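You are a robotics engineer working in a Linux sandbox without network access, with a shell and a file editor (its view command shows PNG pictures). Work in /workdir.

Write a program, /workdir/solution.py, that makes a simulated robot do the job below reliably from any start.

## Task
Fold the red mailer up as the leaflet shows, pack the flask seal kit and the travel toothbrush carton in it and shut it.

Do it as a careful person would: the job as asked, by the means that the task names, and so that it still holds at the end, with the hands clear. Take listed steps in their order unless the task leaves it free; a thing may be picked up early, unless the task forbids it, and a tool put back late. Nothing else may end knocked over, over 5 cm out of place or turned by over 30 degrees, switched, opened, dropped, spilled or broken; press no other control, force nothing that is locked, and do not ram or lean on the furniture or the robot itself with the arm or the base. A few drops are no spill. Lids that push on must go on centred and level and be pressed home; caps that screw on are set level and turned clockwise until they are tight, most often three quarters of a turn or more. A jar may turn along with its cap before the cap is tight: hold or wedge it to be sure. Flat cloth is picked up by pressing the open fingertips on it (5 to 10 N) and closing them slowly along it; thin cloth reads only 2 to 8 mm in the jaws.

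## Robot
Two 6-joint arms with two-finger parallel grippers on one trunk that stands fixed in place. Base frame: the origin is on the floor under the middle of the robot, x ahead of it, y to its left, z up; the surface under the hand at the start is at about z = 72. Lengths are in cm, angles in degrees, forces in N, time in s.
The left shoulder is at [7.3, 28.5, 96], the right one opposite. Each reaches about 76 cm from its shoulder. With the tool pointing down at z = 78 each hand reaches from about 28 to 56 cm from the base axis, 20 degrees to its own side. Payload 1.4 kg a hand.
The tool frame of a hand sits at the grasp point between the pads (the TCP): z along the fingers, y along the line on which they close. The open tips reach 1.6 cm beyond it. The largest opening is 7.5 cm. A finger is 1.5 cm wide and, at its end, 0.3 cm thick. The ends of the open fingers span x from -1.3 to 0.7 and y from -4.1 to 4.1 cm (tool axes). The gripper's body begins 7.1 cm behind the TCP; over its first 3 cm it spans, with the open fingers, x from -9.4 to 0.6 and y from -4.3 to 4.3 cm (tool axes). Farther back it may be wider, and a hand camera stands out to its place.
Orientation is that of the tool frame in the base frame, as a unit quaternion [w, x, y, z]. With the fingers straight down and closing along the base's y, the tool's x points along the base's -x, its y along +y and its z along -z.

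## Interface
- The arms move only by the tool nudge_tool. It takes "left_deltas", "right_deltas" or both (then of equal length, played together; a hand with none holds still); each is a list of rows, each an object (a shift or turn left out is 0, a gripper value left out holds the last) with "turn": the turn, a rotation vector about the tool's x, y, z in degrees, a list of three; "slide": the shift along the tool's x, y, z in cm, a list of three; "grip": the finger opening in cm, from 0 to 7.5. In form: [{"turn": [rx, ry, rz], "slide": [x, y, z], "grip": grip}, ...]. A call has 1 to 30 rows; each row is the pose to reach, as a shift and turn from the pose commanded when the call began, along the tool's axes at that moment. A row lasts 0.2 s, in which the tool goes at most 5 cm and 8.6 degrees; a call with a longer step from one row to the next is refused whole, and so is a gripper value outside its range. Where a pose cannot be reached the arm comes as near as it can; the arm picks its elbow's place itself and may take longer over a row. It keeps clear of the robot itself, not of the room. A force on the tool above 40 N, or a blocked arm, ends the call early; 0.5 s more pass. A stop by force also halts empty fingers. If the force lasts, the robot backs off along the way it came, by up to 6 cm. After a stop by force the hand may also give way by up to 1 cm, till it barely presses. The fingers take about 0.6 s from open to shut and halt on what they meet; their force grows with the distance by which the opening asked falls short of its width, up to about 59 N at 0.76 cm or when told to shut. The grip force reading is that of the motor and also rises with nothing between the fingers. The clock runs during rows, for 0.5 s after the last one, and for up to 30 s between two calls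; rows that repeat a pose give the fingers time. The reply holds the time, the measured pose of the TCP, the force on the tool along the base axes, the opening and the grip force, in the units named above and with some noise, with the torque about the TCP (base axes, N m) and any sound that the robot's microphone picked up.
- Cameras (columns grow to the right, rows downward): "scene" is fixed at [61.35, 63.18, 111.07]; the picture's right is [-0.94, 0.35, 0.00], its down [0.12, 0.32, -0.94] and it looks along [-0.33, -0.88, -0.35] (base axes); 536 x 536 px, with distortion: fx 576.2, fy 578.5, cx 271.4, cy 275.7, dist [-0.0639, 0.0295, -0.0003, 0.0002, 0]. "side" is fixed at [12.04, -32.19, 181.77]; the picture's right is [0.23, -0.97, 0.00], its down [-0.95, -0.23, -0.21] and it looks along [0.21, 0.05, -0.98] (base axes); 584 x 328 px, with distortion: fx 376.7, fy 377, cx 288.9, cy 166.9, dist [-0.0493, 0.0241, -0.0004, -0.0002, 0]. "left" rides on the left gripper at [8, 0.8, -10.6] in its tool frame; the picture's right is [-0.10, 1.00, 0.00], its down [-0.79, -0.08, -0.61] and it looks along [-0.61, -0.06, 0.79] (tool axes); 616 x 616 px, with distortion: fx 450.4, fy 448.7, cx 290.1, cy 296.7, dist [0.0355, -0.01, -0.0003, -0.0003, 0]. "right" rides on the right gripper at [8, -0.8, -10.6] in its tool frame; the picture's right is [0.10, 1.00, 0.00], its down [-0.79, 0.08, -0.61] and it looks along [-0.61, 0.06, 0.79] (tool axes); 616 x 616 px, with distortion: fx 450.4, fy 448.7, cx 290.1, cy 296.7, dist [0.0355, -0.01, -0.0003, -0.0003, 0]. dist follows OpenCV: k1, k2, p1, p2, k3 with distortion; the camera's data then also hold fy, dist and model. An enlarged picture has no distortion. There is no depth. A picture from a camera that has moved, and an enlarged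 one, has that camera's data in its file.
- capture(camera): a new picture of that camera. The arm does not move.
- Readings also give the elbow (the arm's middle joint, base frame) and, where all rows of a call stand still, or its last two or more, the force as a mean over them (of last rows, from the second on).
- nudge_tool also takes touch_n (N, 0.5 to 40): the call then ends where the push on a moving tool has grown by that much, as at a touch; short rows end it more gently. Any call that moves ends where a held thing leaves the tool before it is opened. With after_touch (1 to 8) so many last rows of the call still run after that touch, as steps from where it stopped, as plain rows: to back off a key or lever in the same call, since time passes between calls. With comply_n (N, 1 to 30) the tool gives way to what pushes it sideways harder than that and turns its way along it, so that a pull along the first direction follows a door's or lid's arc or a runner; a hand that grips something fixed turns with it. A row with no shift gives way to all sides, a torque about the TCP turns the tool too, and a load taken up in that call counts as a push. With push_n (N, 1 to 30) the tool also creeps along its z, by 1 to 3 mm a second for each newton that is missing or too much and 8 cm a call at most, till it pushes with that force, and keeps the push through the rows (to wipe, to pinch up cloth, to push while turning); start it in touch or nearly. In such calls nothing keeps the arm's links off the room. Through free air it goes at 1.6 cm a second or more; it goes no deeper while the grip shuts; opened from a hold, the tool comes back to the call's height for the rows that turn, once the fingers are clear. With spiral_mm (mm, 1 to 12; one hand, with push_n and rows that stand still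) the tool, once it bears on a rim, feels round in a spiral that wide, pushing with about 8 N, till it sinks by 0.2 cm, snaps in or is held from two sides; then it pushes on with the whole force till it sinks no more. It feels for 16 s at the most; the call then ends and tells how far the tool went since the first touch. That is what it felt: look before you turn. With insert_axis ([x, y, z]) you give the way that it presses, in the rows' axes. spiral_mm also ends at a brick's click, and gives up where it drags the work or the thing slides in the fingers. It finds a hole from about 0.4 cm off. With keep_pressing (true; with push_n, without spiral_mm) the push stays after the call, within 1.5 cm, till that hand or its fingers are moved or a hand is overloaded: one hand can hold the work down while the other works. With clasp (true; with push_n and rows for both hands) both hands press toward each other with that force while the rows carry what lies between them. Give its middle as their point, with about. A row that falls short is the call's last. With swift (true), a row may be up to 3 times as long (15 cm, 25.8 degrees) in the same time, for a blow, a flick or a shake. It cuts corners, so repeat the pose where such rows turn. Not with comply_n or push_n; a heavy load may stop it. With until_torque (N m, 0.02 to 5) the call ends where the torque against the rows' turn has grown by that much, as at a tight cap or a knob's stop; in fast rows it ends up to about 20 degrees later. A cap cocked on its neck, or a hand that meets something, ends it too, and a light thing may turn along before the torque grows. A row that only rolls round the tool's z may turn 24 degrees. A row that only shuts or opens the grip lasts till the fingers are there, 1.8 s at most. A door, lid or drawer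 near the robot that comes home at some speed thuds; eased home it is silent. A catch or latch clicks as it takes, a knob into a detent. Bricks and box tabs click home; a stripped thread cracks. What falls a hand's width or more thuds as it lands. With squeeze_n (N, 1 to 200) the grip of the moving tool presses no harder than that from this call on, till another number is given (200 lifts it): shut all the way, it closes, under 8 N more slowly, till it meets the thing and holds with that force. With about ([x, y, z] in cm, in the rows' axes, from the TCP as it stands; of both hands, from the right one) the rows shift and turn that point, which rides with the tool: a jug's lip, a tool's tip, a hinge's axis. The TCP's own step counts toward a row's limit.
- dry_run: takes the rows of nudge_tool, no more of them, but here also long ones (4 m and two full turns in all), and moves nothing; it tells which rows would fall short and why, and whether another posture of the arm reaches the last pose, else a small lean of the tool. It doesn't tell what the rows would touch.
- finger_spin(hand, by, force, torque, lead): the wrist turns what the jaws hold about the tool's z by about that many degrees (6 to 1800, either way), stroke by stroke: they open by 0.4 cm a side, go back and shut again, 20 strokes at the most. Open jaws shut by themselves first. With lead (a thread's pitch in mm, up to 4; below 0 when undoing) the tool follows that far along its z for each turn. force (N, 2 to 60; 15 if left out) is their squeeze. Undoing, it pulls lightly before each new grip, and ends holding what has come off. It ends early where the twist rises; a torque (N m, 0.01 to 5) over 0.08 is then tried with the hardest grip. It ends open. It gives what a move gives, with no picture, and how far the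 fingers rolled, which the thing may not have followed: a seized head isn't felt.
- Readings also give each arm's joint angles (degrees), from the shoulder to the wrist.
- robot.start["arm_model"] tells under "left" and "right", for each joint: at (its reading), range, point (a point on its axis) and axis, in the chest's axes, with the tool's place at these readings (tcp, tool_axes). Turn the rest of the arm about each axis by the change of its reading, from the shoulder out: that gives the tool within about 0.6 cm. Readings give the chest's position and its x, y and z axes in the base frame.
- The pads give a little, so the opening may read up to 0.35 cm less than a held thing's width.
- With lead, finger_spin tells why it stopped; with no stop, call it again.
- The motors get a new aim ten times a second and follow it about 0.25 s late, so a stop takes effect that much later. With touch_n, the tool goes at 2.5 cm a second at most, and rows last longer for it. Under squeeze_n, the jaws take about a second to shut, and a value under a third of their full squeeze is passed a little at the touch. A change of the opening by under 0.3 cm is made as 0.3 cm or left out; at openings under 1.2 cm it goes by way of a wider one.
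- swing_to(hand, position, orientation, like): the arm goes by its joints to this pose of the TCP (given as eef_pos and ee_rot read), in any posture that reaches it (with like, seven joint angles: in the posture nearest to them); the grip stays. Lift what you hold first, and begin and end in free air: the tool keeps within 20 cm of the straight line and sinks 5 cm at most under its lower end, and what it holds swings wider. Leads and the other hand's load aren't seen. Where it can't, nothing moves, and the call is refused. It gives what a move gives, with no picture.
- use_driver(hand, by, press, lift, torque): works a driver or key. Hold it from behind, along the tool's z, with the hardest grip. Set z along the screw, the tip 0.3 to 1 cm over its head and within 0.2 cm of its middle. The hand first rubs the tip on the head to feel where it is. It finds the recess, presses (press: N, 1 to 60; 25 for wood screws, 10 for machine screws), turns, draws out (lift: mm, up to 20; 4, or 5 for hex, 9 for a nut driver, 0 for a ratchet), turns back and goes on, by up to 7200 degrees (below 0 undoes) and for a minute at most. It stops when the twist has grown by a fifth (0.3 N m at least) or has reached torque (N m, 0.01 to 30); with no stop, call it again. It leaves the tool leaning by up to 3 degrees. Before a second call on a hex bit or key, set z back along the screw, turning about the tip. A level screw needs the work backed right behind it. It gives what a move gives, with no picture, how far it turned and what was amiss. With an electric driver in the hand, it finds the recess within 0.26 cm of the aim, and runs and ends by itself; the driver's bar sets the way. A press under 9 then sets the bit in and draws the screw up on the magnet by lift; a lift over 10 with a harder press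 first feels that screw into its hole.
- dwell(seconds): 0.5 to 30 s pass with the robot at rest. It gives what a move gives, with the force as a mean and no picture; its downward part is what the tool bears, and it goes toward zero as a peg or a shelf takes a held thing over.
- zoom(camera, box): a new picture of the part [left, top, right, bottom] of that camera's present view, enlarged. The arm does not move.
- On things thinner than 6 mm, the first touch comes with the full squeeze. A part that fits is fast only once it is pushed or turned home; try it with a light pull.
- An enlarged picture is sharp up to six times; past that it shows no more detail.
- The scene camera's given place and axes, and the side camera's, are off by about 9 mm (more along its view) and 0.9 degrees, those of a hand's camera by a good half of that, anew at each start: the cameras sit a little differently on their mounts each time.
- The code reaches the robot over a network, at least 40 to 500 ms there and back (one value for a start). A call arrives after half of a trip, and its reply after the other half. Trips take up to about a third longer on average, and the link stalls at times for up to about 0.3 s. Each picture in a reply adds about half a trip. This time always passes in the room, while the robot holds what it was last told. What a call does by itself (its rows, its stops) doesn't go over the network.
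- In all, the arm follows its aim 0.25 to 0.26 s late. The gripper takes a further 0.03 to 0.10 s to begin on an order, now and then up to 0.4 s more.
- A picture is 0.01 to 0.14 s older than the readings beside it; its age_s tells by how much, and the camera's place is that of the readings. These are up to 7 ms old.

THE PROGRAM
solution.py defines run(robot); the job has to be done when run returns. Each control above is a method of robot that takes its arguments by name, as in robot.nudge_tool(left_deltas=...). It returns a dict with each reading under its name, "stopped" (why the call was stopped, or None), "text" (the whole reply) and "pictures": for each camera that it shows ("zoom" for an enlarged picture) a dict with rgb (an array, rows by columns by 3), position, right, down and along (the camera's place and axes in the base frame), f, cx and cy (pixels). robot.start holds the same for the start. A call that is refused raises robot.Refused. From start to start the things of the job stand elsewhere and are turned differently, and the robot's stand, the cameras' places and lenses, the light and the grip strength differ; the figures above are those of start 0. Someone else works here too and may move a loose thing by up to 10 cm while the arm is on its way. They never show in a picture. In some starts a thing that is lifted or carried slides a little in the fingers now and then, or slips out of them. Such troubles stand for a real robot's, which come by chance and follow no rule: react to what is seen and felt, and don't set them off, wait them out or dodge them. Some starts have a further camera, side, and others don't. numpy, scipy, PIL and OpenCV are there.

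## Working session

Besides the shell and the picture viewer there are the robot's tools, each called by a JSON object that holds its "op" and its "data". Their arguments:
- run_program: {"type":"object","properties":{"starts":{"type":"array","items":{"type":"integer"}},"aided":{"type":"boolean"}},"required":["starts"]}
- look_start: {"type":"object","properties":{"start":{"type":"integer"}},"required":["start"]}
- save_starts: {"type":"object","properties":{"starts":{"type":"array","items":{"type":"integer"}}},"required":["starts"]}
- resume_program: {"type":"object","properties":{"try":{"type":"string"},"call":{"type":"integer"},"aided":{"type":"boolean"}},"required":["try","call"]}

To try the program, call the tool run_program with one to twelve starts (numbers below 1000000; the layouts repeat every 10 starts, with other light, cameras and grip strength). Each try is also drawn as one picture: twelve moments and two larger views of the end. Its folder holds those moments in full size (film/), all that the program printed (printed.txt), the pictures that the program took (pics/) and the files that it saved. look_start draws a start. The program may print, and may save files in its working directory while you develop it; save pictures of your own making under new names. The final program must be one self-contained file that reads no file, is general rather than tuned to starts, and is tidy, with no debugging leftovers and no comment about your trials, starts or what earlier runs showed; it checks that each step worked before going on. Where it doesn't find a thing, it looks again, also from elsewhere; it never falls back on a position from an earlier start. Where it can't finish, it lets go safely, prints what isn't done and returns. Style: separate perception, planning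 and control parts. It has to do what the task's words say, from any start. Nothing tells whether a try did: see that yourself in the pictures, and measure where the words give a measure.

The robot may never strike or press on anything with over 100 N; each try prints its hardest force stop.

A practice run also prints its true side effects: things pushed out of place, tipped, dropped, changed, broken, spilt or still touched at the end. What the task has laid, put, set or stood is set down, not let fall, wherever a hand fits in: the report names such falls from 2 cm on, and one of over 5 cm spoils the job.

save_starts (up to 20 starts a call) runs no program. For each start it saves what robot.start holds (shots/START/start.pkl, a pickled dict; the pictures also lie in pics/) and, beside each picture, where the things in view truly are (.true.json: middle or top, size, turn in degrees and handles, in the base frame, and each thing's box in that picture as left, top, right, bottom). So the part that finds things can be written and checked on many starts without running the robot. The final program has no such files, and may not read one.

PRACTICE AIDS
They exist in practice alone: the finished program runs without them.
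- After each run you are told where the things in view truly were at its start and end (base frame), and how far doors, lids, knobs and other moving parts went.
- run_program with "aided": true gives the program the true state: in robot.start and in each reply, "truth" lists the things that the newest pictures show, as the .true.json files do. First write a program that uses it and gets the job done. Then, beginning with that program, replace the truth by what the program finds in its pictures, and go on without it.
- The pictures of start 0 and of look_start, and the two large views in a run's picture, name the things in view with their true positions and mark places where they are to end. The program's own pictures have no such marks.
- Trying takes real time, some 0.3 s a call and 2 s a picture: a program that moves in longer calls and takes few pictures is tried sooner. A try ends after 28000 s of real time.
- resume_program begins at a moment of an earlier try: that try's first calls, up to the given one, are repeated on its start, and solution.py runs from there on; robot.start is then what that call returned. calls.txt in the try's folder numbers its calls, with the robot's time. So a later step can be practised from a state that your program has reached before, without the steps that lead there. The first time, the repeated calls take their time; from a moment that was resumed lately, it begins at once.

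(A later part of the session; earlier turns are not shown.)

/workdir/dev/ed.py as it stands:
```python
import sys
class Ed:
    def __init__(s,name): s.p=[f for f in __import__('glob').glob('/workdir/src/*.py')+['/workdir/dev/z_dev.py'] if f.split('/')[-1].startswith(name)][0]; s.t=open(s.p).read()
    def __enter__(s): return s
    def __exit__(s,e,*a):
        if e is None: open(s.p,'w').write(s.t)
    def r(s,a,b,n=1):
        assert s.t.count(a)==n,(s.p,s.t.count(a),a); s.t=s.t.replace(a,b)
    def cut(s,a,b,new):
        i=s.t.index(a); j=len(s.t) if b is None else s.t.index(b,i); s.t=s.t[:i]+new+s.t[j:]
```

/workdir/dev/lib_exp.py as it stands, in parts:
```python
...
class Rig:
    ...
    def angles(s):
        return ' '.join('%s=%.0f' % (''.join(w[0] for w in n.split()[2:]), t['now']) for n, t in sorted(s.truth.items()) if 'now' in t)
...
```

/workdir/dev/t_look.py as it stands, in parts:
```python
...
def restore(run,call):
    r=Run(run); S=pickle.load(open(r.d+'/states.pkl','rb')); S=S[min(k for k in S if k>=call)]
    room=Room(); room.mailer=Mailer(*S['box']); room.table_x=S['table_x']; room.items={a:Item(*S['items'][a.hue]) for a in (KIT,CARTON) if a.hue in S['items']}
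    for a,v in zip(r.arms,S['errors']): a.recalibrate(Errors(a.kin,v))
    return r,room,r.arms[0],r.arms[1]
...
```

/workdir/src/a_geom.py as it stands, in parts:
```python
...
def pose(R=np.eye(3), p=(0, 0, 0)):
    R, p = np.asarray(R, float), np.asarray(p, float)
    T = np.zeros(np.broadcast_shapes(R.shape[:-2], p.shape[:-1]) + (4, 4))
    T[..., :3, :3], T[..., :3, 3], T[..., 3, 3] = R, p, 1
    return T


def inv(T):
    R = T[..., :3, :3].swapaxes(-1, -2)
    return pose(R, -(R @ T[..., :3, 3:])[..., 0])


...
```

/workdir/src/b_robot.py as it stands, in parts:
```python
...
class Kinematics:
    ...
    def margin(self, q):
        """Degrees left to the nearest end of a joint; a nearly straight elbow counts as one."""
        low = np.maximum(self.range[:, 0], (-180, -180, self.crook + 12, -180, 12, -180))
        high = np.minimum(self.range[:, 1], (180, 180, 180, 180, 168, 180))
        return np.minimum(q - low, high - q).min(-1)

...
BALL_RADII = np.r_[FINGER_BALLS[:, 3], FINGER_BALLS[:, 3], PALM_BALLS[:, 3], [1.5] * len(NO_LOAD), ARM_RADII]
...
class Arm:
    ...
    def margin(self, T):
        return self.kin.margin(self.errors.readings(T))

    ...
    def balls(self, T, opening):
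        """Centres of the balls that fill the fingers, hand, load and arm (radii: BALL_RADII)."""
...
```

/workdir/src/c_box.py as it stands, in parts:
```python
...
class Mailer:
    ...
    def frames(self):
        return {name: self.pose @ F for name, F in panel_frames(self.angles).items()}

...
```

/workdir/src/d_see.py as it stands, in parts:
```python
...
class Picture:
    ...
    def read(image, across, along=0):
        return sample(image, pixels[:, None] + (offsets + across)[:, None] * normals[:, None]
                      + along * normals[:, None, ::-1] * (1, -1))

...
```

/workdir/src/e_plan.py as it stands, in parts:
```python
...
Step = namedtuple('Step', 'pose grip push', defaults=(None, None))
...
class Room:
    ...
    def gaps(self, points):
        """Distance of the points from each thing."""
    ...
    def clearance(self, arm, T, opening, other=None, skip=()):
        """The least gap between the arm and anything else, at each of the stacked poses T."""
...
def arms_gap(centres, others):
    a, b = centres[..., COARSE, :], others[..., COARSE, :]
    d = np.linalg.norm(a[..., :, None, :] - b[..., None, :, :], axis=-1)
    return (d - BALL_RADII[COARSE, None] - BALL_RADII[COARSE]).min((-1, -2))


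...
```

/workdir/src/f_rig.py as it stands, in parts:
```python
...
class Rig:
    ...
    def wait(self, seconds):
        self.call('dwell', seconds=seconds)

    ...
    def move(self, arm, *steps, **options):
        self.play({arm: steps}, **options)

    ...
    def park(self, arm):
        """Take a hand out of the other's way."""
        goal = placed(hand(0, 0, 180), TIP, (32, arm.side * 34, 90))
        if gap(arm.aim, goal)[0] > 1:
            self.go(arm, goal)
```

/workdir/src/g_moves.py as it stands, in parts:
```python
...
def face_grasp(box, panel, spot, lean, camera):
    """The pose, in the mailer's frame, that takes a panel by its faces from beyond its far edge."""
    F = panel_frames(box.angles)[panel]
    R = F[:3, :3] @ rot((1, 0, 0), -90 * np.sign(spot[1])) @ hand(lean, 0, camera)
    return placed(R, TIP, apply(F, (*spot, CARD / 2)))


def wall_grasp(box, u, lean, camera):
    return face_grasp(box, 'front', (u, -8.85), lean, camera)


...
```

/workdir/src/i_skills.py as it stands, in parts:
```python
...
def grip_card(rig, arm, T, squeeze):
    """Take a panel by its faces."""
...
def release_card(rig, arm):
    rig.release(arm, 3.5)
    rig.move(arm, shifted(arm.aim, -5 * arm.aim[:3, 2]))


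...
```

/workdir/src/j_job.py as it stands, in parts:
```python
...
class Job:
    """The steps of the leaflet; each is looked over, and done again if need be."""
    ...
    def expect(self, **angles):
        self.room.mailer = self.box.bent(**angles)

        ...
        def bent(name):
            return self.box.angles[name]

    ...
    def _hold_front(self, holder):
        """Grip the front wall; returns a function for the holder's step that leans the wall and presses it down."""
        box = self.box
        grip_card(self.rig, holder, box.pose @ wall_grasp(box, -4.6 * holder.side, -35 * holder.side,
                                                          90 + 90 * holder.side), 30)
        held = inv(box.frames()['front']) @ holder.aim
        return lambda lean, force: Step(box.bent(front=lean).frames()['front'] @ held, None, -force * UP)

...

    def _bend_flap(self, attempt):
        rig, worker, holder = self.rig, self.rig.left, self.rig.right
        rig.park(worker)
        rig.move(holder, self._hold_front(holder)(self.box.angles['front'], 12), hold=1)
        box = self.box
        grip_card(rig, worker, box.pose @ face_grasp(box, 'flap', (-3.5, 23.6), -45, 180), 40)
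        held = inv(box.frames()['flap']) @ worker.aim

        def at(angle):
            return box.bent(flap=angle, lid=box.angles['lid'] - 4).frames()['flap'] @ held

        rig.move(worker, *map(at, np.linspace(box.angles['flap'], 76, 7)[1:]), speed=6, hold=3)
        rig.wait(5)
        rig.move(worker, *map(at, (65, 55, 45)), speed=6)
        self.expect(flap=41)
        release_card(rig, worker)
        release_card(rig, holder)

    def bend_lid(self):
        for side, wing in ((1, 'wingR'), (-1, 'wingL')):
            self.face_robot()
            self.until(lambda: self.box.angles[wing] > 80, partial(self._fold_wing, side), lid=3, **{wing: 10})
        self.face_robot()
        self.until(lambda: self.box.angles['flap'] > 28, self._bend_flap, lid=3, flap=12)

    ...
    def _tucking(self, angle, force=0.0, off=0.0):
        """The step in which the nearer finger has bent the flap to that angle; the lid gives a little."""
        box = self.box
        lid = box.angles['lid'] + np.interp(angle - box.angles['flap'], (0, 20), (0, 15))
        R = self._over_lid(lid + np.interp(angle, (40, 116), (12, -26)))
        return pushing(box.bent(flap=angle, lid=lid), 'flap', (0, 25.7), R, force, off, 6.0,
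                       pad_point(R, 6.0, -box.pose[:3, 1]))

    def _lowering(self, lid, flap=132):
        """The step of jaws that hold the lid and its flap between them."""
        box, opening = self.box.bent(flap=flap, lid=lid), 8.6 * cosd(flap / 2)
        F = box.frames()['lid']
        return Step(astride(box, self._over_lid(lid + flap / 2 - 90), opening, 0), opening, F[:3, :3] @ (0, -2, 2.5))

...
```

```bash
cd /workdir; cat > /tmp/t2.py <<'E'
exec(open('/workdir/dev/t_look.py').read())
r,room,L,R=restore('73.4',561)
box=room.mailer; H=box.pose@wall_grasp(box,4.6,35,0)
for lean,cam,u in itertools.product((15,25,35,45),(0,180),(-3.5,-1)):
    g=face_grasp(box,'flap',(u,23.8),-lean,cam); held=inv(box.frames()['flap'])@box.pose@g
    ms=[];cl=[];ap=[]
    for f,lid in ((0,0),(40,-5),(80,-15),(110,-30),(125,-38),(135,-45),(70,0)):
        b=box.bent(flap=f,lid=lid); T=b.frames()['flap']@held; room.mailer=b
        ms.append(round(float(L.margin(T)))); cl.append(round(float(room.clearance(L,T,0.3,skip=['flap'])),1)); ap.append(round(float(arms_gap(L.balls(T,0.3),R.balls(H,0.3))),1))
    print(lean,cam,u,ms,cl,ap)
room.mailer=box=box.bent(wingL=0,wingR=0,flap=45)
job=Job.__new__(Job); job.room=room
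states=[(job._tucking(a),box.bent(flap=a,lid=-3+np.interp(a-41,(0,20),(0,15)))) for a in (36,70,90,112)]+[(job._lowering(l,f),box.bent(flap=f,lid=l)) for l,f in ((13,116),(13,132))]
states.append((states[1][0],box.bent(flap=70,lid=22)))
out=[]
for u,v,lean,cam in itertools.product((3.5,4.6,5.5,6.5),(-8.85,-9.6,-10.2),(35,45,55,62),(0,180)):
    H=box.pose@face_grasp(box,'front',(u,v),lean,cam); C=R.balls(H,0.26); C2=R.balls(H,3.6)
    g=min(min((x-BALL_RADII).min() for k,x in b.gaps(C).items() if k in('flap','wingR','lid')) for s,b in states)
    g2=min((x-BALL_RADII).min() for k,x in box.gaps(C2).items() if k not in('front',))
    ga=min(arms_gap(L.balls(s.pose,s.grip),C) for s,b in states)
    out.append((min(g,2*g2,ga-1),g,g2,ga,R.margin(H),u,v,lean,cam))
for o in sorted(out)[::-1][:6]: print(np.round(o,1).tolist())
E
python3 /tmp/t2.py
```

```text
15 0 -3.5 [5, 4, 14, 15, 1, -3, 15] [2.3, 2.3, 1.6, -0.8, -1.0, -1.0, 2.3] [6.5, 4.6, 2.7, -1.1, -1.9, -0.9, 2.4]
15 0 -1 [2, 2, 12, 18, 4, -1, 14] [2.3, 2.3, 1.8, 0.3, -0.3, -0.6, 2.3] [5.5, 2.5, 2.2, -3.0, -1.7, -2.0, 1.9]
15 180 -3.5 [1, 61, 47, 23, 9, 4, 40] [2.3, 2.3, 2.2, 2.0, 1.6, 1.3, 2.2] [2.8, 1.4, 0.5, -1.8, -1.5, -0.7, 0.1]
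15 180 -1 [-15, 61, 48, 27, 13, 7, 43] [2.3, 2.3, 2.2, 2.0, 1.6, 1.3, 2.2] [1.2, -0.7, -0.2, -2.4, -2.3, -2.3, -0.9]
25 0 -3.5 [7, 8, 16, 13, 1, -3, 18] [2.2, 2.2, 1.2, -0.6, -1.0, -1.2, 2.0] [8.6, 6.9, 4.3, 1.0, 0.0, 0.8, 4.2]
25 0 -1 [3, 5, 15, 15, 3, -1, 16] [2.2, 2.2, 1.2, -1.0, -1.4, -1.4, 2.2] [7.1, 5.1, 3.0, -0.8, -2.3, -0.7, 2.9]
25 180 -3.5 [15, 57, 41, 17, 4, -1, 34] [2.2, 2.2, 2.1, 1.9, 1.5, 1.2, 2.1] [4.5, 3.2, 1.9, 0.2, 0.2, 0.4, 1.5]
25 180 -1 [13, 59, 46, 20, 8, 3, 39] [2.2, 2.2, 2.1, 1.9, 1.5, 1.2, 2.1] [2.7, 1.0, 0.6, -1.6, -2.2, -1.5, -0.1]
35 0 -3.5 [8, 10, 18, 13, 2, -1, 19] [2.1, 2.1, 0.8, -1.1, -1.1, -1.1, 1.5] [9.2, 8.4, 6.3, 3.3, 2.7, 3.1, 6.3]
35 0 -1 [4, 7, 17, 14, 4, 1, 18] [2.1, 2.1, 0.5, -0.9, -0.8, -0.9, 1.4] [7.2, 6.8, 4.5, 1.2, 0.2, 0.9, 4.5]
35 180 -3.5 [25, 55, 37, 13, 1, -3, 30] [2.1, 2.1, 2.0, 1.6, 0.9, 0.6, 2.0] [6.2, 5.1, 3.4, 1.3, 1.6, 2.2, 3.1]
35 180 -1 [25, 57, 41, 16, 4, 0, 33] [2.1, 2.1, 2.0, 1.8, 1.4, 1.1, 2.0] [4.3, 2.8, 1.6, -0.5, -0.1, 0.0, 1.1]
45 0 -3.5 [8, 11, 19, 14, 6, 2, 20] [2.1, 2.0, 0.4, -0.7, -1.4, -1.4, 1.0] [9.2, 8.5, 8.5, 5.8, 5.4, 5.7, 7.2]
45 0 -1 [4, 8, 18, 16, 7, 4, 19] [1.8, 1.5, -0.0, -0.7, -0.8, -0.8, 0.5] [7.3, 6.9, 6.4, 3.4, 2.9, 3.4, 5.2]
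45 180 -3.5 [36, 52, 35, 10, 0, -4, 25] [2.0, 2.0, 1.9, 0.4, -0.4, -0.6, 1.9] [7.9, 6.9, 5.1, 2.9, 3.1, 3.5, 4.8]
45 180 -1 [37, 55, 38, 13, 2, -1, 27] [2.0, 2.0, 1.9, 1.7, 1.3, 0.9, 1.9] [5.8, 4.6, 2.9, 0.7, 1.0, 1.6, 2.6]
[-0.6, -0.6, -0.1, 6.5, 22.6, 5.5, -10.2, 62.0, 0.0]
[-0.8, -0.8, -0.2, 6.2, 28.8, 6.5, -10.2, 55.0, 0.0]
[-0.9, -0.5, -0.4, 5.7, 29.7, 5.5, -8.8, 55.0, 0.0]
[-0.9, -0.8, -0.5, 6.4, 28.8, 6.5, -9.6, 55.0, 0.0]
[-0.9, -0.9, -0.1, 5.1, 24.6, 3.5, -8.8, 62.0, 0.0]
[-0.9, 1.1, -0.5, 2.3, -2.3, 3.5, -10.2, 35.0, 180.0]
```

```bash
cd /workdir; cat > /tmp/e.py <<'E'
exec(open('dev/ed.py').read())
with Ed('j') as e:
    e.cut("    def _bend_flap","    def bend_lid",'''    def _bend_flap(self, _):
        """Take the flap by its faces and turn it over; the lid is pushed back meanwhile, to spare the wrist."""
        rig, worker, holder = self.rig, self.rig.left, self.rig.right
        rig.park(worker)
        rig.move(holder, self._hold_front(holder)(self.box.angles['front'], 15), hold=1)
        box = self.box
        grip_card(rig, worker, box.pose @ face_grasp(box, 'flap', (-3, 23.6), -40, 180), 40)
        held = inv(box.frames()['flap']) @ worker.aim

        def at(flap, lid, force):
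            frames = box.bent(flap=flap, lid=lid).frames()
            return Step(frames['flap'] @ held, None, -force * frames['lid'][:3, 2])

        for s in np.linspace(0, 1, 5)[1:]:
            rig.move(worker, at(box.angles['flap'] + s * (125 - box.angles['flap']), -44 * s, 4.5 * s), speed=6, hold=3)
        rig.wait(10)
        for p in ((100, -30, 2), (75, -18, 0), (66, -8, 0)):
            rig.move(worker, at(*p), speed=6, hold=2)
        self.expect(flap=63, lid=-15)
        release_card(rig, worker)
        release_card(rig, holder)

''')
    e.r("self.box.angles['flap'] > 28, self._bend_flap, lid=3, flap=12","self.box.angles['flap'] > 48, self._bend_flap, lid=8, flap=12")
E
python3 /tmp/e.py; dev/mk "RESUME=('073_start4',596,6); LAST=9; VERBOSE=('_close','_bend_flap'); SPY='scene'; ACTIONS=2"
cat > dev/lw <<'E'
#!/bin/bash
/workdir/dev/lg $@ | sed 's/^ *//; s/, / /g' | awk '/^true/{printf "  %s",$0; next}{printf "\n%s",$0}' | cut -c1-150
E
chmod +x dev/lw
```

```text
(no output)
```

{"op": "resume_program", "data": {"try": "073_start4", "call": 596, "aided": true}}

```text
start 4: the program ran to its end; ended at 1507 s after 171 calls; force stops 1, the hardest at 40 N; side effects: none; picture: runs/076_start4/film.png
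truly, at the start (base frame, cm): red mailer middle [45.6, 6.1, 72.1], turned -102.0 degrees; flask seal kit middle [56.2, 40.2, 72.9], turned -168.0 degrees; red mailer inside top [46.0, 6.0, 72.3], turned -102.0 degrees; travel toothbrush carton middle [52.6, -21.5, 72.9], turned -156.0 degrees; red mailer right inner wall middle [41.3, -13.3, 72.1], turned to -0.0 degrees (shut 90.0, open 0.0); red mailer right wall top middle [42.0, -10.0, 72.1], turned to -0.0 degrees (shut 90.0, open 0.0); red mailer left inner wall middle [49.9, 25.5, 72.1], turned to -0.0 degrees (shut 90.0, open 0.0)
truly, at the end (base frame, cm): red mailer middle [36.9, -0.4, 72.1], turned -87.0 degrees; flask seal kit middle [37.5, 0.0, 73.2], turned -178.0 degrees; red mailer inside top [37.3, -0.4, 72.3], turned -87.0 degrees; travel toothbrush carton middle [37.1, 0.2, 75.0], turned -86.0 degrees; red mailer right lid wing middle [40.0, -9.2, 83.3], turned to 84.1 degrees (shut 90.0, open 0.0); red mailer left lid wing middle [39.0, 8.5, 83.3], turned to 87.0 degrees (shut 90.0, open 0.0); red mailer tuck flap middle [38.9, -0.3, 89.3], turned to 68.1 degrees (shut 90.0, open 0.0); red mailer right wall top middle [37.4, -9.9, 78.5], turned to 84.9 degrees (shut 90.0, open 0.0); red mailer left wall top middle [36.4, 9.1, 78.5], turned to 85.3 degrees (shut 90.0, open 0.0); red mailer lid middle [41.8, -0.2, 83.4], turned to 2.4 degrees (shut 90.0, open 0.0); red mailer right outer wall middle [37.4, -10.3, 75.3], turned to 89.6 degrees (shut 90.0, open 0.0); red mailer right inner wall middle [37.4, -9.5, 75.4], turned to 94.4 degrees (shut 90.0, open 0.0); red mailer right back ear middle [40.3, -9.8, 75.1], turned to 89.5 degrees (shut 90.0, open 0.0); red mailer right front ear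 middle [34.5, -10.1, 75.2], turned to 89.4 degrees (shut 90.0, open 0.0); red mailer left inner wall middle [36.4, 8.7, 75.4], turned to 94.0 degrees (shut 90.0, open 0.0); red mailer left front ear middle [33.5, 8.9, 75.2], turned to 89.4 degrees (shut 90.0, open 0.0)
truly, parts that move: red mailer right inner wall turns from 90 (shut) to 0 (open) degrees: -0 at the start, -0 to 94.4 on the way, 94.4 at the end; red mailer right wall top turns from 90 (shut) to 0 (open) degrees: -0 at the start, -0 to 85 on the way, 84.9 at the end; red mailer left inner wall turns from 90 (shut) to 0 (open) degrees: -0 at the start, -0 to 94 on the way, 94 at the end; red mailer right lid wing turns from 90 (shut) to 0 (open) degrees: 84.2 at the start, 84.1 to 84.2 on the way, 84.1 at the end; red mailer tuck flap turns from 90 (shut) to 0 (open) degrees: 39.4 at the start, 35 to 117.8 on the way, 68.1 at the end; red mailer left lid wing turns from 90 (shut) to 0 (open) degrees: 87.2 at the start, 87 to 87.2 on the way, 87 at the end; red mailer left wall top turns from 90 (shut) to 0 (open) degrees: 85.5 at the start, 85.3 to 85.5 on the way, 85.3 at the end; red mailer lid turns from 90 (shut) to 0 (open) degrees: -1.3 at the start, -29.7 to 14 on the way, 2.4 at the end
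```

```bash
cd /workdir; dev/lw 76 | head -52
```

```text
--- 076_start4
== _bend_flap [] 0 call 596 t 0
601 r at [4.5 -5.1 3.8] aim [4.6 -5.2 3.8] F [-1 1 0] o 3.76
602 r at [4.5 -5.1 3.7] aim [4.6 -5.2 3.8] F [1 -1 1] o 0.26  true (0.0 0.2 -0)  back=89 beR=89 front=89 feL=89 feR=89 iL=94 iR=94 oR=90 tL=86 tR=85 w
605 r at [4.7 -5.3 3.4] aim [4.6 -5.2 3.8] F [0 2 15] o 0.26  true (0.0 0.2 -0)  
608 l at [-2.9 4.1 17.9] aim [-3.0 4.2 18.1] F [-2 -1 1] o 3.8
609 l at [-3.0 4.3 18.0] aim [-3.1 4.3 18.2] F [0 -1 -1] o 3.8
610 l at [-3.0 4.3 18.1] aim [-3.1 4.3 18.2] F [0 0 0] o 0.22  true (0.0 0.2 -0)  flap=39 wL=87
613 l at [-3.0 5.2 17.7] aim [-3.1 5.3 17.7] F [0 -1 3] o 0.22  true (0.0 0.2 -0)  flap=57 lid=-5
615 l at [-3.0 6.9 17.0] aim [-3.1 6.8 16.9] F [-1 -2 4] o 0.23  true (0.0 0.2 -0)  back=85 flap=76 lid=-11
617 l at [-3.1 8.4 16.0] aim [-3.1 8.3 15.6] F [0 -3 5] o 0.23  true (0.0 0.2 -0)  flap=96 lid=-18
619 l at [-3.0 9.9 14.7] aim [-3.1 9.7 14.0] F [1 -4 5] o 0.23  true (0.0 0.2 -0)  flap=117 lid=-29
622 l at [-3.0 8.0 16.1] aim [-3.1 7.9 15.9] F [1 2 0] o 0.22  true (0.0 0.2 -0)  back=87 flap=95 lid=-22
624 l at [-3.0 6.3 17.2] aim [-3.1 6.3 17.2] F [1 0 0] o 0.22  true (0.0 0.2 -0)  back=89 flap=71 lid=-14
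626 l at [-2.9 4.6 17.7] aim [-3.1 4.6 17.6] F [2 5 0] o 0.22  true (0.0 0.2 -0) tilt1 flap=65 lid=-9
628 l at [-2.9 4.6 17.7] aim [-3.1 4.6 17.6] F [1 3 0] o 0.22  true (0.0 0.2 -0) tilt1 
630 l at [-2.9 4.6 17.8] aim [-3.1 4.6 17.6] F [1 2 -2] o 3.52  true (0.0 0.2 -0) tilt1 lid=-11
632 l at [-6.3 1.5 19.7] aim [-6.3 1.4 19.6] F [3 5 -3] o 3.52  true (0.0 0.2 -0) tilt1 
634 r at [4.5 -5.1 3.7] aim [4.6 -5.2 3.8] F [0 0 -1] o 0.26  true (0.0 0.1 -0) tilt1 
636 r at [4.5 -5.2 3.7] aim [4.6 -5.2 3.8] F [0 1 0] o 3.46  true (0.0 0.1 -0)  
638 r at [7.4 -5.4 8.0] aim [7.5 -5.4 7.9] F [-2 4 -2] o 3.46  true (0.0 0.1 -0)  
#643  box 41.3 0.0 -90 err(-0.1 0.0 0)  lid=-13/-11 flap=118/65 tR=93/85 iR=87/94 tL=94/86 iL=87/94
== _close [] 0 call 643 t 1416.2
646 l at [-0.2 5.2 16.3] aim [0.0 5.6 16.2] F [-4 -8 -2] o 6.01
647 l at [0.2 5.8 16.2] aim [0.2 5.9 16.1] F [-1 -1 1] o 6.01
648 l at [-0.4 5.8 12.9] aim [0.0 5.0 13.9] F [1 2 0] o 6.01  true (0.1 -0.0 -0)  beL=89 lid=-14 oL=90
650 l at [-0.5 5.4 13.3] aim [0.3 4.4 14.6] F [1 3 -1] o 6.01  true (0.1 -0.0 -0)  
652 l at [-0.0 5.2 13.8] aim [0.6 4.2 15.0] F [-1 1 -1] o 6.01  true (0.1 -0.0 -0)  
654 l at [-0.1 5.4 14.2] aim [0.6 4.4 15.4] F [0 0 2] o 6.01  true (0.1 -0.0 -0)  
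656 l at [-0.2 5.3 14.3] aim [0.6 4.8 15.8] F [-1 -2 0] o 6.01  true (0.1 -0.0 -0)  
658 l at [-0.1 5.5 14.5] aim [0.7 5.0 16.0] F [0 -2 0] o 6.01  true (0.1 -0.0 -0)  
660 l at [-0.1 5.6 14.8] aim [0.6 5.3 16.4] F [-3 -5 -1] o 6.01  true (0.1 -0.0 -0)  
662 l at [-0.1 5.8 14.9] aim [0.6 5.5 16.5] F [-1 -2 0] o 6.01  true (0.1 -0.0 -0)  
664 l at [-0.3 5.6 15.0] aim [0.6 5.5 16.8] F [-6 -13 -3] o 6.01  true (0.1 -0.0 -0)  
666 l at [-0.1 5.8 15.1] aim [0.6 5.6 16.8] F [-1 -1 -1] o 6.01  true (0.1 -0.0 -0)  
668 l at [-0.1 5.8 15.1] aim [0.6 5.6 16.8] F [-1 -1 0] o 6.01  true (0.1 -0.0 -0)  
670 l at [0.1 1.7 14.6] aim [0.3 2.4 14.7] F [1 1 2] o 4.6  true (0.5 -2.2 2)  back=91 flap=56 lid=-10
672 l at [0.1 2.1 14.4] aim [0.2 2.9 14.3] F [-6 -9 2] o 4.6  true (0.5 -2.2 2)  lid=-12
674 l at [0.0 2.5 14.0] aim [0.2 3.2 14.0] F [-2 0 2] o 4.6  true (0.5 -2.2 2)  lid=-14
676 l at [-0.0 2.5 13.2] aim [0.1 3.4 13.6] F [0 -2 1] o 4.06  true (0.4 -2.4 1)  flap=54
stopped stopped in row 2 (left hand): the held thing left the tool; the commanded pose is now the measured one
679 r at [34.0 -9.5 17.9] aim [34.0 -9.5 18.0] F [0 4 2] o 7.46  true (0.4 -2.6 1)  
681 l at [-0.1 2.4 13.3] aim [0.1 3.6 13.9] F [-1 -2 -1] o 4.0  true (0.3 -2.6 1)  
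682 l at [-0.1 2.4 13.3] aim [0.1 3.6 13.9] F [-1 -2 -1] o 4.0  true (0.3 -2.6 1)  
684 l at [-0.1 2.5 13.2] aim [0.2 3.9 14.1] F [0 -1 0] o 4.03  true (0.3 -2.6 1)  
stopped stopped in row 2 (left hand): the held thing left the tool; the commanded pose is now the measured one
687 r at [34.0 -9.5 18.0] aim [34.0 -9.5 18.0] F [0 0 -1] o 7.46  true (1.4 -2.4 12)  flap=35 lid=-16
689 l at [0.1 3.6 14.2] aim [0.3 4.3 14.0] F [0 3 5] o 3.33  true (1.6 -2.5 13)  
690 l at [0.1 3.6 14.2] aim [0.3 4.3 14.0] F [0 3 5] o 3.33  true (1.6 -2.5 13)  
692 l at [-0.0 3.4 14.3] aim [0.2 3.9 13.4] F [1 4 7] o 3.33  true (1.6 -2.5 13) tilt1 
694 l at [-0.0 3.4 14.3] aim [0.2 3.7 12.7] F [1 4 9] o 3.34  true (1.6 -2.5 13) tilt1 
```

```bash
cd /workdir; cat dev/vl.py; python3 dev/vl.py 76.4 500 643
```

```text
exec(open('/workdir/dev/t_look.py').read())
# vl.py run size call...
r=Run(sys.argv[1]); ims=[];lab=[]
for n in sys.argv[3:]:
    pics,e,d,got,tb=r.load(r.index(int(n)))
    ims+=[misfit_image(p,got) for p in pics]; lab+=[p.n for p in pics]
sz=int(sys.argv[2]); montage(ims,min(len(ims),max(2,1600//sz)),size=(sz,sz),labels=lab)
```

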